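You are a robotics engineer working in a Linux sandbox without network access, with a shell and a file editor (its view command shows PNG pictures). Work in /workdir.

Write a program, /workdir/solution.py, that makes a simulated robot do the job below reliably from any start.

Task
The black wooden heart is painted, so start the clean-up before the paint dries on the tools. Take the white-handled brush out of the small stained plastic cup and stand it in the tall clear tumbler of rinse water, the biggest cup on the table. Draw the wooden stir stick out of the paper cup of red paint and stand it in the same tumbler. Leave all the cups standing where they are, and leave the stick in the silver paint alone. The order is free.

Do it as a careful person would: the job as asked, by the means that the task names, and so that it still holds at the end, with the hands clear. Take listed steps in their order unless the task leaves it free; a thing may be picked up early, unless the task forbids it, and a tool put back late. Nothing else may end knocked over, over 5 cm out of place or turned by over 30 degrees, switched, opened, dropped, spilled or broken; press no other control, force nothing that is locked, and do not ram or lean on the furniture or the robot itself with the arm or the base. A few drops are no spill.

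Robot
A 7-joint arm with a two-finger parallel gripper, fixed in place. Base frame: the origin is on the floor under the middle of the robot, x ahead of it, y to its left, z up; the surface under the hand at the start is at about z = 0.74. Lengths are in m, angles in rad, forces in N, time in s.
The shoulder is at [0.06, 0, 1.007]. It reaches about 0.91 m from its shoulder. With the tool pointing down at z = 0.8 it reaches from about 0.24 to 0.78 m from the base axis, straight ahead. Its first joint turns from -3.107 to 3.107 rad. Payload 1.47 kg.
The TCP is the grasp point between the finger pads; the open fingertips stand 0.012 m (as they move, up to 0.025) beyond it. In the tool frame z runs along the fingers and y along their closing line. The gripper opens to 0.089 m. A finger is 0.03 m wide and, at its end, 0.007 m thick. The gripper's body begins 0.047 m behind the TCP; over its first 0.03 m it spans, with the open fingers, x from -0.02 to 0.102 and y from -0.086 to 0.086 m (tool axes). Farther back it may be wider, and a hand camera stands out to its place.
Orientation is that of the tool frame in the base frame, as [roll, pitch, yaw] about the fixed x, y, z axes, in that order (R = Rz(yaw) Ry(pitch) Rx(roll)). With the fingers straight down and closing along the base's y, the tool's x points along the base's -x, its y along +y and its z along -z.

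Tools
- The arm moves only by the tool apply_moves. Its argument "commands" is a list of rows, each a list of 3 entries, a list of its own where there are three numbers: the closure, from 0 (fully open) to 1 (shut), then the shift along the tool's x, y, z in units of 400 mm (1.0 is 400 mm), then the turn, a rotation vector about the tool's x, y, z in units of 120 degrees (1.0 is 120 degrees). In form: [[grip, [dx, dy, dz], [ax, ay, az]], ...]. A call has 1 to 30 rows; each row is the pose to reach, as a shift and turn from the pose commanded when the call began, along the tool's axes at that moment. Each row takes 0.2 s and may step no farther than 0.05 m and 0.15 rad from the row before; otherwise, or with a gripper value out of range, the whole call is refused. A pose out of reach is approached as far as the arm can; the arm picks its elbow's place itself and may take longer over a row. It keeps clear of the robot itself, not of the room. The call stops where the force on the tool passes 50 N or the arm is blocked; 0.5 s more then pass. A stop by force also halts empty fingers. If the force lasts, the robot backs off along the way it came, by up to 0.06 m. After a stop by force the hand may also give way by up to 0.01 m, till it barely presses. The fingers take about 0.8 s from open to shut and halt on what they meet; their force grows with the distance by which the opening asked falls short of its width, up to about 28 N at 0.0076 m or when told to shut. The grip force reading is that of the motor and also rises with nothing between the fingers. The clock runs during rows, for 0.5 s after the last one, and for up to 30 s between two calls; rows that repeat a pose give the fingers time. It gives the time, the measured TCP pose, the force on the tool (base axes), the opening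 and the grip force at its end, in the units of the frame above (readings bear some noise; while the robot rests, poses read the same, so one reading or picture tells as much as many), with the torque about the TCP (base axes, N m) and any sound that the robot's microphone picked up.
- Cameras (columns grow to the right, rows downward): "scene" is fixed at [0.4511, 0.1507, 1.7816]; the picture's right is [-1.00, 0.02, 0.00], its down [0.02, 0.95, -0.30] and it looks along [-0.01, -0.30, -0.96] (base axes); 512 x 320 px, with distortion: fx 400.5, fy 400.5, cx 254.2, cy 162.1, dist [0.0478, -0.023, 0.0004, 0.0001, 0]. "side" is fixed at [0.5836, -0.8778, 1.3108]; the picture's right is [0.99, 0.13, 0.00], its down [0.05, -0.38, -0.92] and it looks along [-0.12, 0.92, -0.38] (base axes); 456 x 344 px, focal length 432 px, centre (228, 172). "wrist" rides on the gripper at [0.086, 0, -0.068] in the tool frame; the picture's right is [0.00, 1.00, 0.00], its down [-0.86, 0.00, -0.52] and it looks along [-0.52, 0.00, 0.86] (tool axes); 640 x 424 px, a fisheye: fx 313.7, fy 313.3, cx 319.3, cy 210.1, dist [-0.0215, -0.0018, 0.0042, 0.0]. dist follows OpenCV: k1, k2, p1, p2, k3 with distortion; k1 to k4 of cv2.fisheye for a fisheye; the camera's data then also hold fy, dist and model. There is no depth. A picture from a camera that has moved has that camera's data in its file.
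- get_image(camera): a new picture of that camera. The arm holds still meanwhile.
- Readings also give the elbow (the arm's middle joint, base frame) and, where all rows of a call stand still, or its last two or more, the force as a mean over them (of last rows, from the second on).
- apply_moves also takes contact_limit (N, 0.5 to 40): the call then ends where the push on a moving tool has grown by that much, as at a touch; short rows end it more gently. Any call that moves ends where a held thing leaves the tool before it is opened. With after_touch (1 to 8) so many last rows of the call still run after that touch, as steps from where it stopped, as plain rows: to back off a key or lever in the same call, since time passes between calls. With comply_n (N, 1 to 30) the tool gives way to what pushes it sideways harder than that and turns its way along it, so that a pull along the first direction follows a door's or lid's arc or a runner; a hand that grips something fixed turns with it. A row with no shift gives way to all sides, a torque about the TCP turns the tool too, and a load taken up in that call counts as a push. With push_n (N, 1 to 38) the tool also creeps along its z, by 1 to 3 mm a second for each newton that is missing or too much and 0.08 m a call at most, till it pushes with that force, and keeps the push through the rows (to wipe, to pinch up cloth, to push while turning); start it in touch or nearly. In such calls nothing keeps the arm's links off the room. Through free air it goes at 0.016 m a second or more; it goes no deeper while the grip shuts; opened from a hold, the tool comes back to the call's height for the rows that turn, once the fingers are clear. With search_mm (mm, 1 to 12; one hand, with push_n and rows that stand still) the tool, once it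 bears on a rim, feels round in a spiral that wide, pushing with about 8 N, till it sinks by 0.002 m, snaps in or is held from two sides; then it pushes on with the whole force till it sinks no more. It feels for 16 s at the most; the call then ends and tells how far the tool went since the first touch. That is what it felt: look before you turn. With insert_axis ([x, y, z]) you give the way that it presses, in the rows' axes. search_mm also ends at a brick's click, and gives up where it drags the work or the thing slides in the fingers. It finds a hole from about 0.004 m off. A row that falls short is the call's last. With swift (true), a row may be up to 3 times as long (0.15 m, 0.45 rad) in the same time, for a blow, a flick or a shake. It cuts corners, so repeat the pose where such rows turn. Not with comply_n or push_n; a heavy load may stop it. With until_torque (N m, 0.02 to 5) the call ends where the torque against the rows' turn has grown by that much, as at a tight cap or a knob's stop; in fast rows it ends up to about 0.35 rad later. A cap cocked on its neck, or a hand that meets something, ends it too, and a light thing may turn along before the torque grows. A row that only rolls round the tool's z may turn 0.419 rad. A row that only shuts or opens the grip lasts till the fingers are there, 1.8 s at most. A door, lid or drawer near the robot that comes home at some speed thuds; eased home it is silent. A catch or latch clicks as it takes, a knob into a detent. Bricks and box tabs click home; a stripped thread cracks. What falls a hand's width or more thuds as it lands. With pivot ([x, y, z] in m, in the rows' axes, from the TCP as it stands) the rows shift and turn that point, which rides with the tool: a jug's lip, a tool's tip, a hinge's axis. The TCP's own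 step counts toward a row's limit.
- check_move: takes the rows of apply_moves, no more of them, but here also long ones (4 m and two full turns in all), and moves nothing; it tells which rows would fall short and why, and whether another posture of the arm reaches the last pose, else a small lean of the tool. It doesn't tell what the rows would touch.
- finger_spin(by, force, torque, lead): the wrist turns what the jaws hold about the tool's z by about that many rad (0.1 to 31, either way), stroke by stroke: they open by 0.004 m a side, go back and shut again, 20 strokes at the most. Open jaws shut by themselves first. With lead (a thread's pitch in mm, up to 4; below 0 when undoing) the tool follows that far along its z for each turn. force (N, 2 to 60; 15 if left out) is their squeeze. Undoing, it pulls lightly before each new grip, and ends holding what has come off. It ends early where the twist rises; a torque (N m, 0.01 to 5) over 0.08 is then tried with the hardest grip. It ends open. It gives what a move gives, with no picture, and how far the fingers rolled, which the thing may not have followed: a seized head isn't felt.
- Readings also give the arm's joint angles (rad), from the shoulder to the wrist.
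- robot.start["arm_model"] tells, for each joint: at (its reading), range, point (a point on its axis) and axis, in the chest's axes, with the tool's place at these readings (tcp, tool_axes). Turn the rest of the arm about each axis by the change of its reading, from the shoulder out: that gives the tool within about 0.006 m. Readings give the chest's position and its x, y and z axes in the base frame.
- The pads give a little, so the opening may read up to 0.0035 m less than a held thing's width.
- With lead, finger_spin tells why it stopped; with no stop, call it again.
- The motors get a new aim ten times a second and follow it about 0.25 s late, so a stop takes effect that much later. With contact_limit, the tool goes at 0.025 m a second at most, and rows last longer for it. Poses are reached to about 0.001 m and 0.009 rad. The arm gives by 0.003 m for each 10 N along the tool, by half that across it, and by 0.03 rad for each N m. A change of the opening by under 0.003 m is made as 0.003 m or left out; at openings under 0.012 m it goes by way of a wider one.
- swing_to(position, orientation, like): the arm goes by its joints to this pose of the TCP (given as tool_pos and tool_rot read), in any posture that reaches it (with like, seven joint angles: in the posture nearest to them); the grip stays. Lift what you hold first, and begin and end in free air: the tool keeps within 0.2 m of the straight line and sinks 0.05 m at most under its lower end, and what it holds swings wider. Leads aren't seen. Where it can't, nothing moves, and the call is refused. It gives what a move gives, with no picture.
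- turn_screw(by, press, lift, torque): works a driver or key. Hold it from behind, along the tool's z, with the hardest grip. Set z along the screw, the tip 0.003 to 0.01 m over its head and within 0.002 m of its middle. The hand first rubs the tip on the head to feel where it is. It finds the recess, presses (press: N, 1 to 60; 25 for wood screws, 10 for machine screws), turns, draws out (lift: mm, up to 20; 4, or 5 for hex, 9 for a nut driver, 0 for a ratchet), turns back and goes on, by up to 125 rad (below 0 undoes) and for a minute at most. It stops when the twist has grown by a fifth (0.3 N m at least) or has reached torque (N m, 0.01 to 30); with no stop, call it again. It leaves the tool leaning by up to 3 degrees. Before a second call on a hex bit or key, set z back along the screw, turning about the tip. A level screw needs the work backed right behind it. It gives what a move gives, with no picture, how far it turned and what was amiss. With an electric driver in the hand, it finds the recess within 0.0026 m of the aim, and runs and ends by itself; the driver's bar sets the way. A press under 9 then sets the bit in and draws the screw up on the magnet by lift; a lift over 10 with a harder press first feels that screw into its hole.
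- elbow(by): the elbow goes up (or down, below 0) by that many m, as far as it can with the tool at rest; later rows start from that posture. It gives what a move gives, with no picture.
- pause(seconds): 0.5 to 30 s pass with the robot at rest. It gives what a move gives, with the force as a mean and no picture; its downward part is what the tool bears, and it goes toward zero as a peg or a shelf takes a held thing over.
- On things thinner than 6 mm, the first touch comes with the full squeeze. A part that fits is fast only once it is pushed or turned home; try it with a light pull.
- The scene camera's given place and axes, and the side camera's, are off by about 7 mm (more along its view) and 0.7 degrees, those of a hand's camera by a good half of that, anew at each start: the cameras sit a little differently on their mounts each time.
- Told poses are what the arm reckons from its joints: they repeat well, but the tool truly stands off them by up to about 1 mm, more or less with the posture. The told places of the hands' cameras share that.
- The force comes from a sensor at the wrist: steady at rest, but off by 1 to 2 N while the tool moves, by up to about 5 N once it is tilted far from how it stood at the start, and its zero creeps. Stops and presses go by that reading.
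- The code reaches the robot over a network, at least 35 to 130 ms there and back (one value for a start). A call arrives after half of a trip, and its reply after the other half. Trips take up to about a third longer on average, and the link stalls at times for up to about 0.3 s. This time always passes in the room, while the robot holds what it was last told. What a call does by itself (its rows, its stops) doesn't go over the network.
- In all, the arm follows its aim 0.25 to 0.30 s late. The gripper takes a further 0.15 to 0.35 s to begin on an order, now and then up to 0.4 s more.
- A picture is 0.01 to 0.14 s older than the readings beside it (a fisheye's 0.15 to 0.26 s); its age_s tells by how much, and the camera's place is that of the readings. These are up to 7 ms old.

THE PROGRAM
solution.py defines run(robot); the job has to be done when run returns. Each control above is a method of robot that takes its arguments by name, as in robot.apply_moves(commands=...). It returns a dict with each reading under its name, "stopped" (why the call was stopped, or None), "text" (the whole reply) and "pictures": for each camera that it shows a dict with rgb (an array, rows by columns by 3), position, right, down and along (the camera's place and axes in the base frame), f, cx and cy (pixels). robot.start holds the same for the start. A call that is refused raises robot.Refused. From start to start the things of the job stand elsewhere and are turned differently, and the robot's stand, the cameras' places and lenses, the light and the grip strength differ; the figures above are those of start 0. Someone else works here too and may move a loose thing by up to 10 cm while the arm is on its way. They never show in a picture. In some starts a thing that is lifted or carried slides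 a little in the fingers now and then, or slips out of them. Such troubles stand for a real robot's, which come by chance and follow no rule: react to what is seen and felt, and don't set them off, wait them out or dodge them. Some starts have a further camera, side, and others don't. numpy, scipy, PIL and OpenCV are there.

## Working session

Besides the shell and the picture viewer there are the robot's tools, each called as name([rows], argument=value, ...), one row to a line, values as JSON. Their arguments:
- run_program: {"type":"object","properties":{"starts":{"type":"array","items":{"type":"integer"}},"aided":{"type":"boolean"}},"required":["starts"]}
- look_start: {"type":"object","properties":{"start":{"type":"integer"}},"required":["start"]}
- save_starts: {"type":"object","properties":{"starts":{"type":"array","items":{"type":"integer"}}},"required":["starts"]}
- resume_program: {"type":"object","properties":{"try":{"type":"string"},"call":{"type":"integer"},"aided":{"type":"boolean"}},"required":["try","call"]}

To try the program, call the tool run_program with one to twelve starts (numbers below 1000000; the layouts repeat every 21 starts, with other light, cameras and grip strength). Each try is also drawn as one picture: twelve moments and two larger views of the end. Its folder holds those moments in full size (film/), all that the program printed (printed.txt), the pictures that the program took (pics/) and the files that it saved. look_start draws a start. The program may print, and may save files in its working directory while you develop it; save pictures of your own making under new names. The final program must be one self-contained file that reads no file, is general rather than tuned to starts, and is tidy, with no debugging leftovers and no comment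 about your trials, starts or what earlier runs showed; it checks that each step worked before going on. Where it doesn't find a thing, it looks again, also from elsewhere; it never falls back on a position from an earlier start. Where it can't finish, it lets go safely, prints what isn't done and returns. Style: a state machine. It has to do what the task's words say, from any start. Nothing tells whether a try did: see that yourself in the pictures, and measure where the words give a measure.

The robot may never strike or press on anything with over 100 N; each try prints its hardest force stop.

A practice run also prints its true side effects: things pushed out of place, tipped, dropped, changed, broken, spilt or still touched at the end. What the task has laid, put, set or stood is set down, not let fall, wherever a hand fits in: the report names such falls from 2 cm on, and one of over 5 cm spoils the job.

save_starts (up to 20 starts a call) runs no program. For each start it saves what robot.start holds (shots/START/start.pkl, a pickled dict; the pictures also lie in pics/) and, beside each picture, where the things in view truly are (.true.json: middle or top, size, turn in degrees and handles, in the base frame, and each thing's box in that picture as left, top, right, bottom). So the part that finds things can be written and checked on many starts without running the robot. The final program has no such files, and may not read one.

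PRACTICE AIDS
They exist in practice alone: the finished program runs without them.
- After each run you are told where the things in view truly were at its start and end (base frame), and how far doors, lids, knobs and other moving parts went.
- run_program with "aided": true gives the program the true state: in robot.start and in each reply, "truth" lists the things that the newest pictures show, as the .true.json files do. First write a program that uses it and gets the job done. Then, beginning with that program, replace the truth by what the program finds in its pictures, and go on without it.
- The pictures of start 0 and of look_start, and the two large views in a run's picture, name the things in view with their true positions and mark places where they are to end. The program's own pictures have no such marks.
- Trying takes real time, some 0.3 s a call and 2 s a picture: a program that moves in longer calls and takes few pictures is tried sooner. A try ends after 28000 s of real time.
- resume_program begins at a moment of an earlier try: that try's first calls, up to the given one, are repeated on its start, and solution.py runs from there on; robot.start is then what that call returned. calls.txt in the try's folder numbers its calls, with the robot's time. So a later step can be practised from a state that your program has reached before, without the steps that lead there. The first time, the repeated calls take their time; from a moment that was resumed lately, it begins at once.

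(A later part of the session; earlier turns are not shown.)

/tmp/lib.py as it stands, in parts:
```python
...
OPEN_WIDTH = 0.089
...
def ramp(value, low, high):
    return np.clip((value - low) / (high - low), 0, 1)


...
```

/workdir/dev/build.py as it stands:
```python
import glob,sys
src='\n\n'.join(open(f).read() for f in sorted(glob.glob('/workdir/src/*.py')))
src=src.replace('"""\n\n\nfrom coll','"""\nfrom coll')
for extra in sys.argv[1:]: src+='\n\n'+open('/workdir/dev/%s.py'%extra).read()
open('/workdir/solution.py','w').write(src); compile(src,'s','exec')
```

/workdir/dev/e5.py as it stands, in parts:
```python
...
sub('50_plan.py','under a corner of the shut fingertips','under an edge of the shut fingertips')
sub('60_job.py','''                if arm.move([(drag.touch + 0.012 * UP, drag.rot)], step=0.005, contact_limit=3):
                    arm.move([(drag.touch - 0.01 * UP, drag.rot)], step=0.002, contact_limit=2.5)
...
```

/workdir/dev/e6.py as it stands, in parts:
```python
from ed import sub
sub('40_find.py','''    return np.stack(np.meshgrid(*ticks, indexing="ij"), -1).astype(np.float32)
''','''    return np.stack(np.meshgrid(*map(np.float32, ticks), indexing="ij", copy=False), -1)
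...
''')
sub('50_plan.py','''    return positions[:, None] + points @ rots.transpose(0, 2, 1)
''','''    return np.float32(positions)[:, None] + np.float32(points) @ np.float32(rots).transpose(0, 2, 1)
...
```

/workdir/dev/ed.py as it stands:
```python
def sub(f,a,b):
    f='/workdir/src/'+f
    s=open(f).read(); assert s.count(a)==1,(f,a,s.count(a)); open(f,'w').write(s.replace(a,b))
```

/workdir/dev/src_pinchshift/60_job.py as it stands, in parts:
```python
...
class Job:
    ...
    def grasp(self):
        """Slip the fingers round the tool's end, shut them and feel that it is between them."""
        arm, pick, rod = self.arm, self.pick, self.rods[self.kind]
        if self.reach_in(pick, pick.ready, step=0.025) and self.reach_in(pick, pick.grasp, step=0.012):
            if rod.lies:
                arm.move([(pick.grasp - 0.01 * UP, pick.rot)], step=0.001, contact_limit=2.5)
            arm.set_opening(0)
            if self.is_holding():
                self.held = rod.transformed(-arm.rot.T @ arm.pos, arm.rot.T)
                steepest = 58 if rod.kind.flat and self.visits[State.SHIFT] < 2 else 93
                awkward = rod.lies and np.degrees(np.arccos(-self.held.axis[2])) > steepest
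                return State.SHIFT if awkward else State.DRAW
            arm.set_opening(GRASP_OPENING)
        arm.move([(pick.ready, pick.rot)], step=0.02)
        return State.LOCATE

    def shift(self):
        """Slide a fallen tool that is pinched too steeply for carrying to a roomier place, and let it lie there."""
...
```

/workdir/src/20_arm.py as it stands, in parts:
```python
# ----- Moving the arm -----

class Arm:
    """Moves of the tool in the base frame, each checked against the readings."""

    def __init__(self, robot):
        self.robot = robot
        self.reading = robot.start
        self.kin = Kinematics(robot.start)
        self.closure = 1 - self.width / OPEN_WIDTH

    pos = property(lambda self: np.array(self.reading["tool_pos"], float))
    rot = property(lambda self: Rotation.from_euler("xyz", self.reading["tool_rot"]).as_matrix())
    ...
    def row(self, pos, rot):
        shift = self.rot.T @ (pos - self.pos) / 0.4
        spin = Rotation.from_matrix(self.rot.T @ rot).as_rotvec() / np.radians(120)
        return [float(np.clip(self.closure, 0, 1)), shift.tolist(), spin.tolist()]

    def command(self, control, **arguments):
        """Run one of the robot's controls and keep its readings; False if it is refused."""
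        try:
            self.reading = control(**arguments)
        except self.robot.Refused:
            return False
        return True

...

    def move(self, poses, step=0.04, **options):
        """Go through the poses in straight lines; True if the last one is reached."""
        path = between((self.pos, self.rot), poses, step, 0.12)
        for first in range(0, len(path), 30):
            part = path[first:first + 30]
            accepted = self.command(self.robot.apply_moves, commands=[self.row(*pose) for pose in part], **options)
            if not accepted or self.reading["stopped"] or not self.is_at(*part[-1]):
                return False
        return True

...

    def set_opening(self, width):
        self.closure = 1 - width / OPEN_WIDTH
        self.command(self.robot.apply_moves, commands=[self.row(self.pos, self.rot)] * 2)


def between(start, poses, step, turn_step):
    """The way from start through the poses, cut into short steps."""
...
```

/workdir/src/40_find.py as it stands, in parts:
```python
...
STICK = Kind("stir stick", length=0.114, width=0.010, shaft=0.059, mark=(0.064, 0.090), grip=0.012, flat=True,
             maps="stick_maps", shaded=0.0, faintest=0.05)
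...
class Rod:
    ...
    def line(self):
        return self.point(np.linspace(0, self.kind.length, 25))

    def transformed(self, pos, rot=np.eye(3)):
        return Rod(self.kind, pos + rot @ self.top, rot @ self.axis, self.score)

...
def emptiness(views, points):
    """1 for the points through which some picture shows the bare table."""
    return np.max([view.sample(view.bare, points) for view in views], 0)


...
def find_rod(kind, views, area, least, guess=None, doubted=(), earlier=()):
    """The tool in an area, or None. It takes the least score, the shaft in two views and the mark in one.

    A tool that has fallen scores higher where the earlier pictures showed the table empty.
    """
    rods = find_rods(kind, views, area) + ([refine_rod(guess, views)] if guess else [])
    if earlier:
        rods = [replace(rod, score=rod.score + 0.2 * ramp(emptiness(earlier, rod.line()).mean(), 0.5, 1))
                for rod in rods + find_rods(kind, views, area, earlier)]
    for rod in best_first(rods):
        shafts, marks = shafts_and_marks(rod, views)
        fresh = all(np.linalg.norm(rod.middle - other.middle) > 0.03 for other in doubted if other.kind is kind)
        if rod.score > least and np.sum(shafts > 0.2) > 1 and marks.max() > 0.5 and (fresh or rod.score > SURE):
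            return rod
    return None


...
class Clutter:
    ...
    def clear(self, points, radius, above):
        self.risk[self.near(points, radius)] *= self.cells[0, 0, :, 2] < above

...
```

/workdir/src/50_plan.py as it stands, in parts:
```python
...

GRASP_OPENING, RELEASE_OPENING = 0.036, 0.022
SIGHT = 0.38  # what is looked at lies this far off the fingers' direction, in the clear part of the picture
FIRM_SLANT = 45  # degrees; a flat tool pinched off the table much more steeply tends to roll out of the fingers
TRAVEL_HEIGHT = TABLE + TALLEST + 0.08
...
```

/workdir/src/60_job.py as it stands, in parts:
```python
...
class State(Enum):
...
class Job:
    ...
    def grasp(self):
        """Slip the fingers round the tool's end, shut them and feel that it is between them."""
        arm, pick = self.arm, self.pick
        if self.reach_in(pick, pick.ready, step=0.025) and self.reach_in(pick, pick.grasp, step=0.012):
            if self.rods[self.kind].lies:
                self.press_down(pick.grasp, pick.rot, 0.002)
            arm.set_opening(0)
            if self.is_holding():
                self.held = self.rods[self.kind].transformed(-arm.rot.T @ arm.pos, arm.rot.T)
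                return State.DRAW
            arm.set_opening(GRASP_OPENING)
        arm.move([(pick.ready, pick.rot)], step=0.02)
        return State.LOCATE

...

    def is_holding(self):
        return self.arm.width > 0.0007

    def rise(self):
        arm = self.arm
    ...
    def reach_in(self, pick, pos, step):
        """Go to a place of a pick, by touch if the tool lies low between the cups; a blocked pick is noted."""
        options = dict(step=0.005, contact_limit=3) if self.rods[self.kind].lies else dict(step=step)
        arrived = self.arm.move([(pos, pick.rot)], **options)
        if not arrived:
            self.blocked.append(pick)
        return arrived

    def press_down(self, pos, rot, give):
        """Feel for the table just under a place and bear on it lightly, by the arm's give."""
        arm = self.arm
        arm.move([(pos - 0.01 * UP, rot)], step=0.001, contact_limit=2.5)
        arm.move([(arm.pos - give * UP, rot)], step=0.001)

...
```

```bash
cd /workdir; sort -s -k1,1 -k3,3 runs/046_start156/dbg.txt | cut -c1-150
```

```text
45 0.002 0.009 0.024 -6.0 z 0.7685 w 0.0096 gf 2.1 F 4.1 | LOST in lift 0.0096 1.8
45 0.002 0.009 0.024 -3.0 z 0.7687 w 0.0096 gf 1.9 F 4.8 | LOST in lift 0.0096 1.7
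45 0.002 0.009 0.024 -27.0 z 0.7686 w 0.0096 gf 11.6 F 4.9 | LOST in lift 0.0092 0.0
45 0.002 0.009 0.024 173.0 z 0.7687 w 0.0096 gf 14.3 F 5.1 | LOST in lift 0.0048 0.0
45 0.002 0.009 0.024 -21.0 z 0.7687 w 0.0096 gf 3.3 F 4.3 | LOST in lift 0.0096 3.7
45 0.002 0.009 0.024 -47.0 z 0.7686 w 0.0096 gf 0.5 F 3.6 | LOST in lift 0.0096 0.5
45 0.002 0.009 0.024 -34.0 z 0.7687 w 0.0096 gf 1.5 F 4.9 | LOST in lift 0.0096 0.9
45 0.002 0.009 0.024 -41.0 z 0.7688 w 0.0096 gf 1.0 F 3.9 | LOST in lift 0.0096 1.5
45 0.002 0.0094 0.024 -3.0 z 0.7686 w 0.0096 gf 2.4 F 5.6 | LOST in lift 0.0096 1.7
45 0.002 0.0094 0.024 -29.0 z 0.7687 w 0.0096 gf 1.7 F 3.5 | LOST in lift 0.0096 2.8
45 0.002 0.0094 0.024 172.0 z 0.7686 w 0.0096 gf 2.4 F 5.5 | LOST in lift 0.0096 1.9
45 0.002 0.0094 0.024 -21.0 z 0.7689 w 0.0096 gf 2.6 F 4.4 | LOST in lift 0.0096 3.6
45 0.002 0.0094 0.024 -46.0 z 0.7685 w 0.01 gf 0.7 F 5.4 | LOST in lift 0.0096 0.1
45 0.002 0.0094 0.024 -34.0 z 0.7686 w 0.01 gf 0.5 F 5.0 | LOST in lift 0.0096 0.0
45 0.002 0.0094 0.024 -40.0 z 0.7688 w 0.0096 gf 1.7 F 5.5 | LOST in lift 0.0096 1.4
45 0.002 0.0094 0.024 -33.0 z 0.7687 w 0.0096 gf 1.3 F 4.9 | LOST in lift 0.0096 0.9
68 0.002 0.008 0.024 -3.0 z 0.7693 w 0.0096 gf 4.4 F 4.9 | LOST in lift 0.0096 3.9
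68 0.002 0.008 0.024 -4.0 z 0.7692 w 0.0096 gf 19.6 F 4.8 | LOST in slowx 0.0012 0.0
68 0.002 0.008 0.024 -28.0 z 0.7693 w 0.0096 gf 20.4 F 4.6 | LOST in slowup 0.0008 0.0
68 0.002 0.008 0.024 174.0 z 0.7692 w 0.0096 gf 17.6 F 5.5 | LOST in medz 0.0072 0.5
68 0.002 0.008 0.024 -20.0 z 0.7692 w 0.0096 gf 18.6 F 4.7 | LOST in slowx 0.0072 0.0
68 0.002 0.008 0.024 -46.0 z 0.769 w 0.0096 gf 19.7 F 5.7 | LOST in slowx 0.0112 0.1
68 0.002 0.008 0.024 -33.0 z 0.7691 w 0.0096 gf 18.6 F 4.5 | LOST in fastx 0.0081 0.1
68 0.002 0.008 0.024 -39.0 z 0.7691 w 0.0096 gf 20.1 F 4.4 | LOST in medz 0.0112 1.6
68 0.002 0.009 0.024 -2.0 z 0.7692 w 0.0096 gf 1.8 F 5.0 | LOST in lift 0.0096 1.8
68 0.002 0.009 0.024 -30.0 z 0.769 w 0.0096 gf 2.2 F 4.6 | LOST in lift 0.0096 1.7
68 0.002 0.009 0.024 172.0 z 0.7692 w 0.0096 gf 2.8 F 1.4 | LOST in lift 0.0096 2.8
68 0.002 0.009 0.024 -22.0 z 0.7692 w 0.0096 gf 1.5 F 4.6 | LOST in lift 0.0096 1.6
68 0.002 0.009 0.024 -46.0 z 0.7692 w 0.0096 gf 1.4 F 5.1 | LOST in lift 0.0096 1.5
68 0.002 0.009 0.024 -34.0 z 0.7693 w 0.0096 gf 0.7 F 1.5 | LOST in lift 0.0096 0.4
68 0.002 0.009 0.024 -39.0 z 0.7692 w 0.0096 gf 3.0 F 1.5 | LOST in lift 0.0096 2.9
68 0.002 0.009 0.024 -33.0 z 0.7693 w 0.0096 gf 0.7 F 1.1 | LOST in lift 0.0096 1.7
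```

```bash
cd /workdir; cat dev/shuttle.py; for f in runs/036_*/dbg.txt runs/037_*/dbg.txt; do echo == $f; grep "^go\|^back\|^start\|LOST\|left the" $f | sed 's/array//g; s/  */ /g' | cut -c1-150 | awk 'NR<4 || NR%4==0' | head -9; done
```

```text
def HOOK(s,n,spy):
    a=s.arm
    if n=='lower':
        p1,r1=a.pos,a.rot; p0,r0=s.pick.lifted,s.pick.rot; log=[]
        for k in range(16):
            for p,r in ((p0,r0),(p1,r1)):
                a.move([(p,r)])
                if not s.is_holding(): break
            if not s.is_holding(): log.append('OUT'); break
            if k%2==0:
                spy.get_image(camera='wrist'); t=[t for t in spy.now if t['name']==NAMES[s.kind]]
                log.append('%.1f/%s'%(a.width*1000,np.round(1000*a.rot.T@(t[0]['centre']-a.pos)).astype(int).tolist() if t else '?'))
        dbg('SHUTTLE',s.kind.name,k,*log); s.todo.clear(); return State.CHOOSE
== runs/036_start151/dbg.txt
== runs/036_start161/dbg.txt
== runs/036_start162/dbg.txt
== runs/036_start163/dbg.txt
== runs/036_start165/dbg.txt
== runs/036_start168/dbg.txt
== runs/036_start170/dbg.txt
 #42 apply 82.7 [0.3824, -0.1488, 1.0513] [-0.4, -0.4, -0.1, 2.2, 0.1, 1.3, -0.9] 0.0 [-0.1, 0.4, 0.3] stopped in row 7: the held thing left the tool;
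== runs/037_start151/dbg.txt
== runs/037_start170/dbg.txt
 #39 apply 69.5 [0.4587, -0.1626, 1.0521] [0.9, -1.0, -1.1, 2.2, -0.6, 1.2, -1.6] 0.0 [-0.2, 1.0, 0.5] stopped in row 9: the held thing left the tool;
```

```bash
cd /workdir; grep SHUTTLE runs/036_*/dbg.txt runs/037_*/dbg.txt | cut -c1-260; grep -n "== \|left the" runs/036_start170/dbg.txt runs/037_start170/dbg.txt | cut -c1-120; diff runs/036_start170/solution.py runs/037_start170/solution.py
```

```text
runs/036_start151/dbg.txt:SHUTTLE stir stick 15 9.5/[8, 0, 40] 2.0/[10, 0, 40] 2.0/[9, 1, 45] 2.0/[7, 0, 52] 2.0/[7, 0, 51] 2.0/[5, 1, 59] 2.0/[5, 0, 63] 2.0/[3, 1, 67]
runs/036_start161/dbg.txt:SHUTTLE stir stick 15 9.5/[9, 0, 44] 9.5/[10, 1, 44] 9.5/[10, 0, 44] 9.5/[9, 0, 45] 9.5/[9, 0, 45] 9.5/[8, 0, 45] 9.5/[9, 1, 46] 9.5/[9, 0, 45]
runs/036_start162/dbg.txt:SHUTTLE stir stick 15 9.5/[10, -1, 47] 9.5/[9, 0, 50] 9.5/[8, 0, 51] 9.5/[8, 0, 54] 9.5/[8, -1, 56] 9.5/[7, 0, 57] 9.5/[7, 0, 59] 9.5/[7, -1, 63]
runs/036_start163/dbg.txt:SHUTTLE stir stick 15 9.6/[10, 0, 44] 9.6/[8, 0, 48] 9.6/[7, 0, 52] 9.6/[6, 0, 56] 9.6/[6, 0, 57] 9.6/[5, 0, 61] 9.6/[5, 1, 62] 9.6/[4, 0, 62]
runs/036_start165/dbg.txt:SHUTTLE stir stick 15 9.7/[7, 0, 41] 9.7/[7, 0, 41] 9.7/[7, 0, 41] 9.7/[7, 1, 43] 9.7/[7, 0, 43] 9.7/[7, 1, 44] 9.7/[6, 0, 45] 9.7/[5, 0, 47]
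runs/036_start168/dbg.txt:SHUTTLE stir stick 15 9.5/[8, 0, 39] 9.5/[7, 0, 40] 9.5/[8, 0, 40] 9.5/[7, 0, 39] 9.5/[7, 0, 40] 9.5/[8, 0, 39] 9.5/[8, 1, 39] 9.5/[8, -1, 40]
runs/036_start170/dbg.txt:SHUTTLE stir stick 6 9.5/[6, 0, 43] 9.5/[5, 0, 48] 9.5/[4, 0, 53] OUT
runs/037_start151/dbg.txt:SHUTTLE stir stick 15 2.0/[0, 0, 47] 2.0/[0, 0, 47] 2.0/[-1, 0, 58] 2.0/[-1, 0, 58] 2.0/[-1, 0, 60] 2.0/[-1, 0, 62] 2.0/[-1, 0, 62] 2.0/[-1, 1, 61]
runs/037_start170/dbg.txt:SHUTTLE stir stick 0 OUT
runs/036_start170/dbg.txt:1:== survey stir stick 0.0
runs/036_start170/dbg.txt:12:== locate stir stick 9.2
runs/036_start170/dbg.txt:17:== approach stir stick 25.0
runs/036_start170/dbg.txt:23:== grasp stir stick 33.4
runs/036_start170/dbg.txt:27:== draw stir stick 38.3
runs/036_start170/dbg.txt:30:== carry stir stick 42.3
runs/036_start170/dbg.txt:35:== lower stir stick 46.0
runs/036_start170/dbg.txt:49:    #42 apply 82.7 [0.3824, -0.1488, 1.0513] [-0.4, -0.4, -0.1, 2.2, 0.1, 1.3, -0.9] 0.0 [-
runs/036_start170/dbg.txt:51:== choose  82.7
runs/037_start170/dbg.txt:1:== survey stir stick 0.0
runs/037_start170/dbg.txt:12:== locate stir stick 9.2
runs/037_start170/dbg.txt:17:== approach stir stick 24.7
runs/037_start170/dbg.txt:22:== locate stir stick 30.9
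runs/037_start170/dbg.txt:29:== approach stir stick 38.0
runs/037_start170/dbg.txt:35:== grasp stir stick 47.4
runs/037_start170/dbg.txt:39:== draw stir stick 51.5
runs/037_start170/dbg.txt:42:== carry stir stick 55.2
runs/037_start170/dbg.txt:48:== lower stir stick 61.1
runs/037_start170/dbg.txt:50:    #39 apply 69.5 [0.4587, -0.1626, 1.0521] [0.9, -1.0, -1.1, 2.2, -0.6, 1.2, -1.6] 0.0 [-
runs/037_start170/dbg.txt:52:== choose  69.5
740c740,742
<     spins, most_slant = ((0, 180), 70) if rod.kind.flat else (np.arange(0, 360, 15), 90)
---
>     spins, most_slant = np.arange(0, 360, 15), 90
>     if rod.kind.flat:
>         spins, most_slant = (0, 180) if rod.lies else (90, 270), 70
```

```bash
cd /workdir/dev; cat > e7.py <<'E'
from ed import sub
sub('20_arm.py','''# ----- Moving the arm -----

class Arm:''','''# ----- Moving the arm -----

BRISK, GENTLE = 0.04, 0.012  # the longest steps of a move


class Arm:''')
sub('20_arm.py','''        self.closure = 1 - self.width / OPEN_WIDTH

''','''        self.opening = min(self.width, OPEN_WIDTH)  # as last asked
        self.pace = BRISK

''')
sub('20_arm.py','''        return [float(np.clip(self.closure, 0, 1)), shift.tolist(), spin.tolist()]
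''','''        return [1 - self.opening / OPEN_WIDTH, shift.tolist(), spin.tolist()]
''')
sub('20_arm.py','''    def move(self, poses, step=0.04, **options):''','''    def move(self, poses, step=BRISK, **options):''')
sub('20_arm.py','''between((self.pos, self.rot), poses, step, 0.12)''','''between((self.pos, self.rot), poses, min(step, self.pace), 3 * self.pace)''')
sub('20_arm.py','''    def set_opening(self, width):
        self.closure = 1 - width / OPEN_WIDTH
        self.command(self.robot.apply_moves, commands=[self.row(self.pos, self.rot)] * 2)
''','''    def set_opening(self, opening, pace=BRISK):
        """Move the fingers, and set the pace that suits their hold."""
        self.opening, self.pace = opening, pace
        self.command(self.robot.apply_moves, commands=[self.row(self.pos, self.rot)] * 2)

    def is_holding(self):
        return self.width > self.opening + 0.0007
''')
sub('60_job.py','''    def is_holding(self):
        return self.arm.width > 0.0007

''','')
s=open('/workdir/src/60_job.py').read().replace('self.is_holding()','arm.is_holding()'); open('/workdir/src/60_job.py','w').write(s)
sub('60_job.py','''        arm, pick = self.arm, self.pick
        if self.reach_in(pick, pick.ready, step=0.025) and self.reach_in(pick, pick.grasp, step=0.012):
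            if self.rods[self.kind].lies:
                self.press_down(pick.grasp, pick.rot, 0.002)
            arm.set_opening(0)
            if arm.is_holding():
                self.held = self.rods[self.kind].transformed(-arm.rot.T @ arm.pos, arm.rot.T)
                return State.DRAW
            arm.set_opening(GRASP_OPENING)
''','''        arm, pick, rod = self.arm, self.pick, self.rods[self.kind]
        if self.reach_in(pick, pick.ready, step=0.025) and self.reach_in(pick, pick.grasp, step=0.012):
            if rod.lies:
                self.press_down(pick.grasp, pick.rot, 0.002)
            for opening in (PINCH_OPENING, 0) if rod.lies and rod.kind.flat else (0,):
                arm.set_opening(opening, GENTLE)
                if arm.is_holding():
                    self.held = rod.transformed(-arm.rot.T @ arm.pos, arm.rot.T)
                    return State.DRAW
            arm.set_opening(GRASP_OPENING)
''')
sub('50_plan.py','''GRASP_OPENING, RELEASE_OPENING = 0.036, 0.022
''','''GRASP_OPENING, RELEASE_OPENING = 0.036, 0.022
PINCH_OPENING = STICK.width - 0.002  # the full squeeze would drive a thin edge out from the fingertips' corners
''')
sub('40_find.py','''    A tool that has fallen scores higher where the earlier pictures showed the table empty.
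''','''    A tool that has fallen scores higher where the earlier pictures showed the table empty, and lower elsewhere.
''')
sub('40_find.py','''score=rod.score + 0.2 * ramp(emptiness(earlier, rod.line()).mean(), 0.5, 1))''','''score=rod.score - 0.15 + 0.35 * ramp(emptiness(earlier, rod.line()).mean(), 0.4, 0.9))''')
E
python3 e7.py; grep -n "is_holding\|closure" ../src/*.py
cat > shuttle.py <<'E'
VARIANT=0
_so=Arm.set_opening
def so(s,o,pace=BRISK): _so(s,VARIANT if o==0 else o,pace)
Arm.set_opening=so
def HOOK(s,n,spy):
    a=s.arm
    if n=='lower':
        p1,r1=a.pos,a.rot; p0,r0=s.pick.lifted,s.pick.rot; log=[]
        for k in range(20):
            a.pace=GENTLE if k<8 else 0.022 if k<14 else BRISK
            for p,r in ((p0,r0),(p1,r1)):
                a.move([(p,r)])
                if not a.is_holding(): break
            if not a.is_holding(): log.append('OUT'); break
            if k in (0,3,7,10,13,16,19):
                spy.get_image(camera='wrist'); t=[t for t in spy.now if t['name']==NAMES[s.kind]]
                log.append('%d:%.1f/%s'%(k,a.width*1000,np.round(1000*a.rot.T@(t[0]['centre']-a.pos)).astype(int).tolist()[::2] if t else '?'))
        dbg('SHUTTLE',s.kind.name,k,*log); s.todo.clear(); return State.CHOOSE
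E
cd ..; python3 dev/build.py shim shuttle
```

```text
../src/20_arm.py:76:    def is_holding(self):
../src/60_job.py:147:                if arm.is_holding():
../src/60_job.py:160:        return State.CARRY if arm.is_holding() else self.lost()
../src/60_job.py:173:            if not arrived and arm.is_holding():
../src/60_job.py:175:            if not arm.is_holding():
../src/60_job.py:188:            return State.CARRY if arm.is_holding() else self.lost()
../src/60_job.py:195:        if not arm.is_holding():
```

run_program(starts=[151,162,163,170,156], aided=true)

```text
start 151: the program ran to its end; ended at 63 s after 32 calls; force stops 0; side effects: none; picture: runs/047_start151/film.png
truly, at the start (base frame, m): art brush middle [0.822, -0.067, 0.814], turned 179.0 degrees; rinse cup middle [0.229, -0.063, 0.795], turned 163.0 degrees; red stir stick middle [0.577, -0.154, 0.791], turned -20.0 degrees; gold paint flip lid middle [0.532, -0.354, 0.836], turned to -0.0 degrees (shut 0.0, open 150.0); gold paint cap middle [0.532, -0.354, 0.824], turned -1.0 degrees; pearl paint flip lid middle [0.557, -0.298, 0.836], turned to -0.0 degrees (shut 0.0, open 150.0)
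truly, at the end (base frame, m): art brush middle [0.822, -0.067, 0.814], turned 179.0 degrees; rinse cup middle [0.229, -0.063, 0.795], turned 163.0 degrees; red stir stick middle [0.44, -0.151, 0.744], turned -137.0 degrees; pearl paint flip lid middle [0.557, -0.298, 0.836], turned to -0.0 degrees (shut 0.0, open 150.0); pearl paint cap middle [0.557, -0.298, 0.824], turned -5.0 degrees; red paint tube middle [0.623, -0.04, 0.83], turned 173.0 degrees; red paint cup middle [0.585, -0.138, 0.768], turned -5.0 degrees; gold paint flip lid middle [0.532, -0.354, 0.836], turned to -0.0 degrees (shut 0.0, open 150.0); gold paint cap middle [0.532, -0.354, 0.824], turned -1.0 degrees; pearl paint bottle middle [0.557, -0.298, 0.784], turned -5.0 degrees; texture paste tube middle [0.68, -0.011, 0.837], turned 169.0 degrees; gold paint bottle middle [0.532, -0.354, 0.784], turned -1.0 degrees; gold paint cup middle [0.647, -0.158, 0.768], turned -10.0 degrees; tube cap middle [0.623, -0.04, 0.751], turned 173.0 degrees; tube cap middle [0.68, -0.011, 0.754], turned 169.0 degrees; silver stir stick middle [0.732, -0.096, 0.791], turned 87.0 degrees
truly, parts that move: gold paint flip lid turns from 0 (shut) to 150 (open) degrees: -0 at the start, -0 to -0 on the way, -0 at the end; pearl paint flip lid turns from 0 (shut) to 150 (open) degrees: -0 at the start, -0 to -0 on the way, -0 at the end
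NOT DONE: the stir stick is not seen standing in the tumbler.
NOT DONE: the brush is not seen standing in the tumbler.

start 162: the program ran to its end; ended at 149 s after 72 calls; force stops 0; side effects: red stick is still touched; picture: runs/047_start162/film.png
truly, at the start (base frame, m): art brush middle [0.872, -0.067, 0.814], turned 179.0 degrees; rinse cup middle [0.424, -0.132, 0.795], turned 4.0 degrees; red stir stick middle [0.627, -0.154, 0.791], turned -20.0 degrees; red paint tube middle [0.673, -0.04, 0.83], turned 173.0 degrees
truly, at the end (base frame, m): art brush middle [0.872, -0.067, 0.814], turned 179.0 degrees; rinse cup middle [0.424, -0.132, 0.795], turned 4.0 degrees; red stir stick middle [0.433, -0.12, 0.983], turned -120.0 degrees; pearl paint flip lid middle [0.607, -0.298, 0.836], turned to -0.0 degrees (shut 0.0, open 150.0); pearl paint cap middle [0.607, -0.298, 0.824], turned -5.0 degrees; red paint tube middle [0.673, -0.04, 0.83], turned 173.0 degrees; gold paint flip lid middle [0.582, -0.354, 0.836], turned to -0.0 degrees (shut 0.0, open 150.0); red paint cup middle [0.635, -0.139, 0.768], turned -6.0 degrees; gold paint cap middle [0.582, -0.354, 0.824], turned -1.0 degrees; pearl paint bottle middle [0.607, -0.298, 0.784], turned -5.0 degrees; gold paint bottle middle [0.582, -0.354, 0.784], turned -1.0 degrees; texture paste tube middle [0.73, -0.011, 0.837], turned 169.0 degrees; gold paint cup middle [0.697, -0.158, 0.768], turned -10.0 degrees; tube cap middle [0.673, -0.04, 0.751], turned 173.0 degrees; tube cap middle [0.73, -0.011, 0.754], turned 169.0 degrees; silver stir stick middle [0.782, -0.096, 0.791], turned 87.0 degrees
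truly, parts that move: pearl paint flip lid turns from 0 (shut) to 150 (open) degrees: -0 at the start, -0 to -0 on the way, -0 at the end; gold paint flip lid turns from 0 (shut) to 150 (open) degrees: -0 at the start, -0 to -0 on the way, -0 at the end
NOT DONE: the stir stick is not seen standing in the tumbler.
NOT DONE: the brush is not seen standing in the tumbler.

start 163: the program ran to its end; ended at 166 s after 55 calls; force stops 0; side effects: none; picture: runs/047_start163/film.png
truly, at the start (base frame, m): art brush middle [0.822, -0.117, 0.814], turned 179.0 degrees; rinse cup middle [0.321, -0.151, 0.795], turned -2.0 degrees; red stir stick middle [0.577, -0.204, 0.791], turned -20.0 degrees; red paint tube middle [0.623, -0.09, 0.83], turned 173.0 degrees; red paint cup middle [0.585, -0.189, 0.768], turned -6.0 degrees; texture paste tube middle [0.68, -0.061, 0.837], turned 169.0 degrees; pearl paint flip lid middle [0.557, -0.348, 0.836], turned to -0.0 degrees (shut 0.0, open 150.0); tube cap middle [0.623, -0.09, 0.751], turned 173.0 degrees; pearl paint cap middle [0.557, -0.348, 0.824], turned -5.0 degrees
truly, at the end (base frame, m): art brush middle [0.822, -0.117, 0.814], turned 179.0 degrees; rinse cup middle [0.321, -0.151, 0.795], turned -2.0 degrees; red stir stick middle [0.429, -0.254, 0.741], turned -7.0 degrees; pearl paint flip lid middle [0.557, -0.348, 0.836], turned to -0.0 degrees (shut 0.0, open 150.0); pearl paint cap middle [0.557, -0.348, 0.824], turned -5.0 degrees; gold paint flip lid middle [0.532, -0.404, 0.836], turned to -0.0 degrees (shut 0.0, open 150.0); red paint tube middle [0.623, -0.09, 0.83], turned 173.0 degrees; red paint cup middle [0.585, -0.189, 0.768], turned -5.0 degrees;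 gold paint cap middle [0.532, -0.404, 0.824], turned -1.0 degrees; pearl paint bottle middle [0.557, -0.348, 0.784], turned -5.0 degrees; gold paint cup middle [0.647, -0.208, 0.768], turned -10.0 degrees; texture paste tube middle [0.68, -0.061, 0.837], turned 169.0 degrees; gold paint bottle middle [0.532, -0.404, 0.784], turned -1.0 degrees; tube cap middle [0.623, -0.09, 0.751], turned 173.0 degrees; silver stir stick middle [0.732, -0.146, 0.791], turned 87.0 degrees; silver paint cup middle [0.714, -0.145, 0.768], turned -14.0 degrees
truly, parts that move: pearl paint flip lid turns from 0 (shut) to 150 (open) degrees: -0 at the start, -0 to -0 on the way, -0 at the end; gold paint flip lid turns from 0 (shut) to 150 (open) degrees: -0 at the start, -0 to -0 on the way, -0 at the end
NOT DONE: the stir stick is not seen standing in the tumbler.
NOT DONE: the brush is not seen standing in the tumbler.

start 170: the program ran to its end; ended at 142 s after 64 calls; force stops 0; side effects: none; picture: runs/047_start170/film.png
truly, at the start (base frame, m): art brush middle [0.872, -0.067, 0.814], turned 179.0 degrees; rinse cup middle [0.294, -0.139, 0.795], turned 117.0 degrees; red stir stick middle [0.627, -0.154, 0.791], turned -20.0 degrees; red paint tube middle [0.673, -0.04, 0.83], turned 173.0 degrees; pearl paint flip lid middle [0.607, -0.298, 0.836], turned to -0.0 degrees (shut 0.0, open 150.0); pearl paint cap middle [0.607, -0.298, 0.824], turned -5.0 degrees; red paint cup middle [0.635, -0.139, 0.768], turned -6.0 degrees; gold paint flip lid middle [0.582, -0.354, 0.836], turned to -0.0 degrees (shut 0.0, open 150.0); gold paint cap middle [0.582, -0.354, 0.824], turned -1.0 degrees; pearl paint bottle middle [0.607, -0.298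, 0.784], turned -5.0 degrees; texture paste tube middle [0.73, -0.011, 0.837], turned 169.0 degrees; tube cap middle [0.673, -0.04, 0.751], turned 173.0 degrees; gold paint cup middle [0.697, -0.158, 0.768], turned -10.0 degrees; gold paint bottle middle [0.582, -0.354, 0.784], turned -1.0 degrees
truly, at the end (base frame, m): art brush middle [0.872, -0.067, 0.814], turned 179.0 degrees; rinse cup middle [0.294, -0.139, 0.795], turned 117.0 degrees; red stir stick middle [0.449, -0.106, 0.757], turned 73.0 degrees; pearl paint flip lid middle [0.607, -0.298, 0.836], turned to -0.0 degrees (shut 0.0, open 150.0); pearl paint cap middle [0.607, -0.298, 0.824], turned -5.0 degrees; gold paint flip lid middle [0.582, -0.354, 0.836], turned to -0.0 degrees (shut 0.0, open 150.0); gold paint cap middle [0.582, -0.354, 0.824], turned -1.0 degrees; pearl paint bottle middle [0.607, -0.298, 0.784], turned -5.0 degrees; red paint cup middle [0.636, -0.139, 0.768], turned -7.0 degrees; gold paint bottle middle [0.582, -0.354, 0.784], turned -1.0 degrees; red paint tube middle [0.673, -0.04, 0.83], turned 173.0 degrees
truly, parts that move: pearl paint flip lid turns from 0 (shut) to 150 (open) degrees: -0 at the start, -0 to -0 on the way, -0 at the end; gold paint flip lid turns from 0 (shut) to 150 (open) degrees: -0 at the start, -0 to -0 on the way, -0 at the end
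The stir stick slipped out of the fingers; looking for it.
NOT DONE: the stir stick is not seen standing in the tumbler.
NOT DONE: the brush is not seen standing in the tumbler.

start 156: the program ran to its end; ended at 60 s after 27 calls; force stops 0; side effects: none; picture: runs/047_start156/film.png
truly, at the start (base frame, m): art brush middle [0.822, -0.017, 0.814], turned 179.0 degrees; rinse cup middle [0.266, -0.061, 0.795], turned 17.0 degrees; red stir stick middle [0.577, -0.104, 0.791], turned -20.0 degrees; gold paint flip lid middle [0.532, -0.304, 0.836], turned to -0.0 degrees (shut 0.0, open 150.0); gold paint cap middle [0.532, -0.304, 0.824], turned -1.0 degrees; pearl paint flip lid middle [0.557, -0.248, 0.836], turned to -0.0 degrees (shut 0.0, open 150.0); pearl paint cap middle [0.557, -0.248, 0.824], turned -5.0 degrees; gold paint bottle middle [0.532, -0.304, 0.784], turned -1.0 degrees; pearl paint bottle middle [0.557, -0.248, 0.784], turned -5.0 degrees
truly, at the end (base frame, m): art brush middle [0.822, -0.017, 0.814], turned 179.0 degrees; rinse cup middle [0.266, -0.061, 0.795], turned 17.0 degrees; red stir stick middle [0.433, -0.031, 0.744], turned -37.0 degrees; pearl paint flip lid middle [0.557, -0.248, 0.836], turned to -0.0 degrees (shut 0.0, open 150.0); pearl paint cap middle [0.557, -0.248, 0.824], turned -5.0 degrees; gold paint flip lid middle [0.532, -0.304, 0.836], turned to -0.0 degrees (shut 0.0, open 150.0); gold paint cap middle [0.532, -0.304, 0.824], turned -1.0 degrees; red paint tube middle [0.623, 0.01, 0.83], turned 173.0 degrees; red paint cup middle [0.586, -0.089, 0.768], turned -7.0 degrees; pearl paint bottle middle [0.557, -0.248, 0.784], turned -5.0 degrees; gold paint bottle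 middle [0.532, -0.304, 0.784], turned -1.0 degrees; gold paint cup middle [0.647, -0.108, 0.768], turned -10.0 degrees; texture paste tube middle [0.68, 0.039, 0.837], turned 169.0 degrees; tube cap middle [0.623, 0.01, 0.751], turned 173.0 degrees; silver stir stick middle [0.732, -0.046, 0.791], turned 87.0 degrees; tube cap middle [0.68, 0.039, 0.754], turned 169.0 degrees
truly, parts that move: gold paint flip lid turns from 0 (shut) to 150 (open) degrees: -0 at the start, -0 to -0 on the way, -0 at the end; pearl paint flip lid turns from 0 (shut) to 150 (open) degrees: -0 at the start, -0 to -0 on the way, -0 at the end
NOT DONE: the stir stick is not seen standing in the tumbler.
NOT DONE: the brush is not seen standing in the tumbler.
```

```bash
cd /workdir; grep SHUTTLE runs/047_*/dbg.txt | cut -c1-260
```

```text
runs/047_start151/dbg.txt:SHUTTLE stir stick 0 OUT
runs/047_start156/dbg.txt:SHUTTLE stir stick 0 OUT
runs/047_start162/dbg.txt:SHUTTLE stir stick 19 0:9.5/[10, 43] 3:2.1/[15, 43] 7:2.1/[13, 49] 10:2.1/[13, 52] 13:2.1/[13, 52] 16:2.1/[12, 57] 19:2.1/[8, 68]
runs/047_start163/dbg.txt:SHUTTLE stir stick 6 0:9.6/[5, 48] 3:9.6/[3, 56] OUT
runs/047_start170/dbg.txt:SHUTTLE stir stick 0 OUT
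```

```bash
cd /workdir; for r in 151 156 170 163; do echo == $r; sed -n '/== grasp/,$p' runs/047_start$r/dbg.txt | grep -v follow_t | head -24 | sed 's/the held thing left the tool.*/LEFT/; s/  */ /g' | cut -c1-170; done; echo; sed -n '/== grasp/,$p' runs/036_start151/dbg.txt | head -24 | sed 's/  */ /g'| cut -c1-170
```

```text
== 151
== grasp stir stick 38.0
 #23 apply 39.0 [0.5573, -0.1949, 0.8714] [-0.6, 0.4, 0.1, 1.9, 0.5, 1.0, -2.0] 0.0355 [-0.3, 0.2, 0.5] 
 #24 apply 40.6 [0.5676, -0.1739, 0.8261] [-0.6, 0.4, 0.1, 1.9, 0.6, 0.9, -2.0] 0.0355 [0.1, 0.4, 0.7] 
 #25 apply 42.2 [0.5674, -0.174, 0.8258] [-0.6, 0.4, 0.1, 1.9, 0.6, 0.9, -2.0] 0.0095 [0.1, 0.4, 0.4] 
== draw stir stick 42.2
 #26 apply 44.2 [0.5572, -0.1943, 0.8988] [-0.6, 0.3, 0.1, 1.9, 0.5, 1.1, -2.0] 0.0095 [-0.4, 0.5, 0.3] 
 #27 apply 47.6 [0.5017, -0.1752, 1.0516] [-0.6, 0.0, 0.0, 1.8, 0.5, 1.4, -1.8] 0.0095 [-0.3, 0.1, 0.4] 
== carry stir stick 47.6
 #29 apply 54.1 [0.2428, -0.0511, 1.0512] [-0.7, -0.9, 0.2, 2.5, 0.2, 1.7, -1.1] 0.0095 [0.1, 0.5, -0.1] 
 inhand middle true [0.0039 0.0001 0.0432] est [0.0073 0.0001 0.0433]
 place z [-0.1513 0.0216 -0.9883] x [ 0.8527 0.5085 -0.1194] axis [ 0. -0.1045 0.9945] foot [-0.004 0.0116 -0.004 ]
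== lower stir stick 54.1
 #31 apply 59.8 [0.5013, -0.1754, 1.0535] [-0.5, 0.0, -0.0, 1.8, 0.5, 1.4, -1.8] 0.0095 [-0.2, 0.3, 0.8] 
 #32 apply 62.6 [0.3805, -0.1171, 1.052] [-0.6, -0.5, 0.1, 2.2, 0.3, 1.4, -1.4] 0.0 [-0.1, 0.1, 0.3] stopped in row 12: LEFT
SHUTTLE stir stick 0 OUT
== choose 62.6
== 156
== grasp stir stick 36.4
 #18 apply 37.4 [0.5556, -0.1461, 0.8724] [-0.4, 0.3, 0.0, 2.0, 0.5, 0.9, -1.9] 0.0356 [-0.2, 0.5, -0.2] 
 #19 apply 39.0 [0.5667, -0.1276, 0.8278] [-0.4, 0.4, 0.0, 2.0, 0.6, 0.8, -1.9] 0.0356 [-0.1, 0.0, 0.1] 
 #20 apply 40.6 [0.5664, -0.1275, 0.8273] [-0.4, 0.4, 0.0, 2.0, 0.6, 0.8, -1.9] 0.0096 [-0.1, 0.6, -0.3] 
== draw stir stick 40.6
 #21 apply 42.6 [0.5567, -0.1462, 0.8997] [-0.4, 0.2, 0.0, 2.0, 0.5, 1.0, -1.9] 0.0096 [0.0, 0.5, -0.1] 
 #22 apply 46.0 [0.4978, -0.1313, 1.0521] [-0.5, -0.1, -0.0, 2.0, 0.4, 1.3, -1.7] 0.0096 [-0.1, 0.4, -0.4] 
== carry stir stick 46.0
 #24 apply 52.0 [0.2704, -0.0522, 1.0522] [-0.5, -0.8, 0.2, 2.4, 0.1, 1.6, -1.4] 0.0096 [0.2, -0.2, 0.4] 
 inhand middle true [0.0079 0.0001 0.0431] est [ 0.0072 -0.0006 0.0441]
 place z [-0.1356 -0.0597 -0.989 ] x [ 0.4853 0.8662 -0.1189] axis [ 0.0523 -0.0905 0.9945] foot [-0.0104 0.0041 -0.004 ]
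== lower stir stick 52.0
 #26 apply 57.0 [0.4984, -0.1332, 1.0526] [-0.4, -0.1, -0.0, 2.0, 0.4, 1.3, -1.7] 0.0096 [-0.3, 0.4, -0.1] 
 #27 apply 59.8 [0.3772, -0.0901, 1.0523] [-0.5, -0.5, 0.1, 2.3, 0.2, 1.4, -1.5] 0.0 [-0.3, 0.5, 0.4] stopped in row 12: LEFT
SHUTTLE stir stick 0 OUT
== choose 59.8
== 170
== grasp stir stick 35.4
 #18 apply 36.3 [0.6062, -0.1956, 0.8684] [-0.6, 0.5, 0.1, 1.7, 0.5, 1.0, -1.9] 0.0356 [0.0, -0.1, 0.2] 
 #19 apply 37.9 [0.6182, -0.1764, 0.8243] [-0.5, 0.6, 0.1, 1.8, 0.5, 0.9, -1.9] 0.0356 [-0.6, 0.2, 0.1] 
 #20 apply 39.5 [0.6177, -0.1769, 0.8245] [-0.5, 0.6, 0.1, 1.8, 0.5, 0.9, -1.9] 0.0095 [-0.8, 0.3, 0.0] 
== draw stir stick 39.5
 #21 apply 41.7 [0.6077, -0.195, 0.8969] [-0.6, 0.4, 0.1, 1.7, 0.5, 1.1, -1.8] 0.0095 [-0.3, 0.5, -0.3] 
 #22 apply 45.1 [0.5492, -0.1781, 1.0519] [-0.6, 0.1, 0.0, 1.7, 0.5, 1.4, -1.7] 0.0095 [-0.1, 0.6, 0.4] 
== carry stir stick 45.1
 #24 apply 50.4 [0.4136, -0.1544, 1.0509] [-0.6, -0.3, 0.1, 2.2, 0.2, 1.3, -1.1] 0.0 [-0.4, -0.2, 0.2] stopped in row 19: LEFT
== confirm stir stick 50.4
 #25 apply 52.4 [0.4136, -0.1544, 1.0512] [-0.6, -0.3, 0.1, 2.2, 0.2, 1.3, -1.1] 0.0884 [-0.4, 0.1, 0.1] 
 #26 swing 54.1 [0.2896, -0.1744, 1.0436] [-0.7, -0.8, -0.0, 2.5, 0.1, 1.3, -0.2] 0.0884 [0.1, -0.1, 0.3] 
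 #28 swing 55.6 [0.2819, -0.0938, 1.0412] [-0.4, -1.1, -0.0, 2.7, -0.0, 1.3, -0.8] 0.0884 [0.0, -0.2, 0.5] 
 #30 swing 58.9 [0.2637, -0.1113, 1.0341] [-0.3, -1.1, 0.0, 2.7, -0.2, 1.4, 1.4] 0.0884 [0.3, 0.2, 0.1] 
 find_standing 2.5s ('stir stick', None)
== survey stir stick 58.9
 #32 swing 64.3 [0.3652, 0.0002, 1.1154] [0.0, -0.9, 0.0, 2.4, 0.0, 1.2, 0.0] 0.0884 [0.0, 0.3, 0.8] 
 #34 swing 66.3 [0.6736, 0.1188, 1.1109] [0.2, 0.2, 0.0, 1.6, -0.0, 0.9, 0.0] 0.0884 [0.1, 0.5, 0.6] 
 #36 swing 67.7 [0.6675, -0.1802, 1.1114] [-0.3, 0.2, -0.0, 1.5, 0.0, 1.0, -0.0] 0.0884 [-0.3, -0.1, 0.6] 
 #38 swing 70.1 [0.3778, -0.3161, 1.112] [-0.8, -0.4, -0.0, 2.2, 0.0, 0.9, -0.1] 0.0884 [0.1, 0.2, 0.8] 
 find_rods 5.5s [0.54, 0.36, 0.27, 0.24]
 find_rods 2.6s [0.54, 0.54, 0.23, 0.23]
 find_rod 8.1s ('stir stick', '0.74 mid [ 0.386 -0.191 0.734] ax [-0.64 -0.77 -0.01] err [ 0.0033 0.0017 -0.0067]')
 find_rods 5.6s [0.64, 0.37, 0.36, 0.24]
== 163
== grasp stir stick 36.7
 #18 apply 37.8 [0.5557, -0.2459, 0.8731] [-0.6, 0.4, 0.0, 1.8, 0.5, 1.1, -2.0] 0.0363 [0.2, -1.9, -0.3] 
 #19 apply 39.5 [0.5645, -0.2259, 0.8279] [-0.6, 0.5, 0.1, 1.8, 0.5, 0.9, -2.0] 0.0363 [0.2, -1.7, 0.1] 
 #20 apply 41.1 [0.5644, -0.2259, 0.828] [-0.6, 0.5, 0.1, 1.8, 0.5, 0.9, -2.0] 0.0096 [0.4, -2.0, 0.1] 
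== draw stir stick 41.1
 #21 apply 43.2 [0.5558, -0.2459, 0.9003] [-0.7, 0.4, 0.0, 1.8, 0.5, 1.1, -2.0] 0.0096 [0.4, -2.1, -0.3] 
 #22 apply 46.7 [0.4994, -0.2224, 1.0519] [-0.7, 0.1, 0.0, 1.7, 0.4, 1.4, -1.9] 0.0096 [0.5, -1.9, -0.1] 
== carry stir stick 46.7
 #24 apply 54.4 [0.3522, -0.159, 1.0509] [-0.7, -0.5, 0.2, 2.3, 0.1, 1.4, -0.7] 0.0096 [0.2, -0.1, 0.1] 
 #25 apply 55.9 [0.3324, -0.1505, 1.0516] [-0.8, -0.6, 0.2, 2.3, 0.1, 1.4, -0.6] 0.0096 [0.0, 0.1, 0.2] 
 inhand middle true [0.0062 0.0003 0.0464] est [0.0075 0.0008 0.0441]
 place z [-0.0684 0.0009 -0.9977] x [ 0.9977 0.0002 -0.0684] axis [-0.1045 0. 0.9945] foot [ 0.0127 0. -0.004 ]
== lower stir stick 55.9
 #27 apply 63.0 [0.4804, -0.2151, 1.052] [-0.6, -0.0, -0.1, 1.8, 0.4, 1.4, -1.7] 0.0096 [0.5, -1.6, -0.2] 
 #28 apply 64.7 [0.5002, -0.2223, 1.0525] [-0.6, 0.1, -0.1, 1.7, 0.4, 1.4, -1.9] 0.0096 [0.3, -1.7, 0.0] 
 #29 apply 71.3 [0.3519, -0.1582, 1.0509] [-0.7, -0.5, 0.2, 2.3, 0.1, 1.4, -0.7] 0.0096 [0.3, 0.0, 0.1] 
 #30 apply 72.8 [0.3327, -0.151, 1.0522] [-0.8, -0.6, 0.2, 2.3, 0.1, 1.4, -0.6] 0.0096 [0.3, 0.2, -0.2] 
 #32 apply 79.6 [0.4812, -0.2146, 1.0519] [-0.6, -0.0, -0.1, 1.8, 0.4, 1.4, -1.7] 0.0096 [0.4, -1.5, 0.0] 
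 #33 apply 81.2 [0.4998, -0.2226, 1.0518] [-0.6, 0.1, -0.1, 1.7, 0.4, 1.4, -1.9] 0.0096 [0.2, -1.3, -0.4] 
 #34 apply 87.9 [0.3515, -0.1593, 1.052] [-0.7, -0.5, 0.2, 2.3, 0.1, 1.4, -0.7] 0.0096 [0.5, -0.2, 0.2] 
 #35 apply 89.3 [0.3331, -0.1503, 1.051] [-0.7, -0.6, 0.2, 2.3, 0.1, 1.4, -0.6] 0.0096 [0.1, 0.1, 0.0] 
 #36 apply 96.0 [0.4802, -0.2143, 1.053] [-0.6, -0.0, -0.1, 1.8, 0.4, 1.4, -1.7] 0.0096 [0.2, -1.2, 0.0] 
 #37 apply 97.5 [0.5005, -0.2234, 1.0515] [-0.6, 0.1, -0.1, 1.7, 0.4, 1.4, -1.9] 0.0096 [0.5, -1.8, 0.2] 
 #38 apply 104.2 [0.3517, -0.1582, 1.0517] [-0.7, -0.5, 0.2, 2.3, 0.1, 1.4, -0.7] 0.0096 [0.3, 0.3, 0.2] 

== grasp stir stick 36.2
 #23 apply 37.0 [0.5548, -0.1951, 0.8687] [-0.6, 0.3, 0.0, 1.9, 0.5, 1.0, -2.0] 0.0355 [-0.2, 0.5, 0.5] 
 #24 apply 38.6 [0.5653, -0.1751, 0.8243] [-0.6, 0.4, 0.1, 2.0, 0.6, 0.9, -2.0] 0.0355 [-0.3, 0.0, 0.3] 
 #25 apply 40.2 [0.5653, -0.1752, 0.8242] [-0.6, 0.4, 0.1, 2.0, 0.6, 0.9, -2.0] 0.0095 [-0.3, -0.1, 0.4] 
== draw stir stick 40.2
 #26 apply 42.2 [0.5551, -0.1943, 0.8963] [-0.6, 0.3, 0.0, 1.9, 0.5, 1.0, -1.9] 0.0095 [-0.1, 0.4, 0.0] 
 #27 apply 44.0 [0.4986, -0.1745, 1.0513] [-0.6, -0.0, 0.0, 1.9, 0.5, 1.4, -1.8] 0.0095 [0.2, 0.7, 0.0] 
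== carry stir stick 44.0
 #29 apply 47.4 [0.2427, -0.0513, 1.0512] [-0.7, -1.0, 0.2, 2.5, 0.2, 1.7, -1.1] 0.0095 [-0.3, 0.7, 0.2] 
 inhand middle true [ 0.0068 -0. 0.04 ] est [ 0.0079 -0.0003 0.0444]
 follow_tumbler 0.2s ('0.63', array([-1., -1.]), 'err', array([2., 1.]))
 place z [-0.1532 0.0124 -0.9881] x [ 0.8524 0.5076 -0.1257] axis [ 0. -0.1045 0.9945] foot [-0.004 0.0116 -0.004 ]
== lower stir stick 47.4
 #31 apply 50.6 [0.4994, -0.1738, 1.0526] [-0.6, -0.0, -0.0, 1.9, 0.5, 1.4, -1.8] 0.0095 [-0.4, 0.7, 0.4] 
 #32 apply 52.8 [0.2418, -0.0517, 1.0498] [-0.6, -1.0, 0.2, 2.5, 0.2, 1.7, -1.0] 0.0095 [-0.3, 0.2, 0.3] 
 #34 apply 55.2 [0.4991, -0.1765, 1.0525] [-0.5, -0.0, -0.1, 1.9, 0.5, 1.4, -1.8] 0.002 [-0.6, 0.5, 0.0] 
 #35 apply 58.1 [0.2434, -0.0515, 1.0523] [-0.6, -1.0, 0.2, 2.5, 0.2, 1.7, -1.0] 0.002 [-0.5, 0.3, -0.1] 
 #36 apply 61.1 [0.4975, -0.1739, 1.0516] [-0.5, -0.0, -0.1, 1.9, 0.5, 1.4, -1.8] 0.002 [-0.5, 0.5, 0.4] 
 #37 apply 64.0 [0.2432, -0.0526, 1.0514] [-0.6, -0.9, 0.2, 2.5, 0.1, 1.7, -1.0] 0.002 [-0.6, 0.5, 0.2] 
 #39 apply 67.0 [0.499, -0.1749, 1.0537] [-0.5, -0.0, -0.1, 1.9, 0.5, 1.4, -1.8] 0.002 [-0.4, 0.2, -0.2] 
 #40 apply 70.0 [0.242, -0.0528, 1.0496] [-0.6, -1.0, 0.2, 2.5, 0.2, 1.7, -1.0] 0.002 [-0.1, 0.3, 0.4] 
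 #41 apply 72.9 [0.4982, -0.175, 1.0519] [-0.5, -0.0, -0.1, 1.9, 0.5, 1.4, -1.8] 0.002 [-0.2, 0.4, 0.3] 
 #42 apply 75.1 [0.2419, -0.0507, 1.0492] [-0.6, -1.0, 0.2, 2.5, 0.1, 1.7, -1.0] 0.002 [-0.6, 0.4, 0.1] 
 #44 apply 77.4 [0.4986, -0.1765, 1.0516] [-0.5, -0.0, -0.1, 1.9, 0.5, 1.4, -1.8] 0.002 [-0.3, 0.3, 0.5] 
```

```bash
cd /workdir; sed -i 's/^VARIANT=0$/VARIANT=0.008/' dev/shuttle.py; python3 dev/build.py shim shuttle
```

```text
(no output)
```

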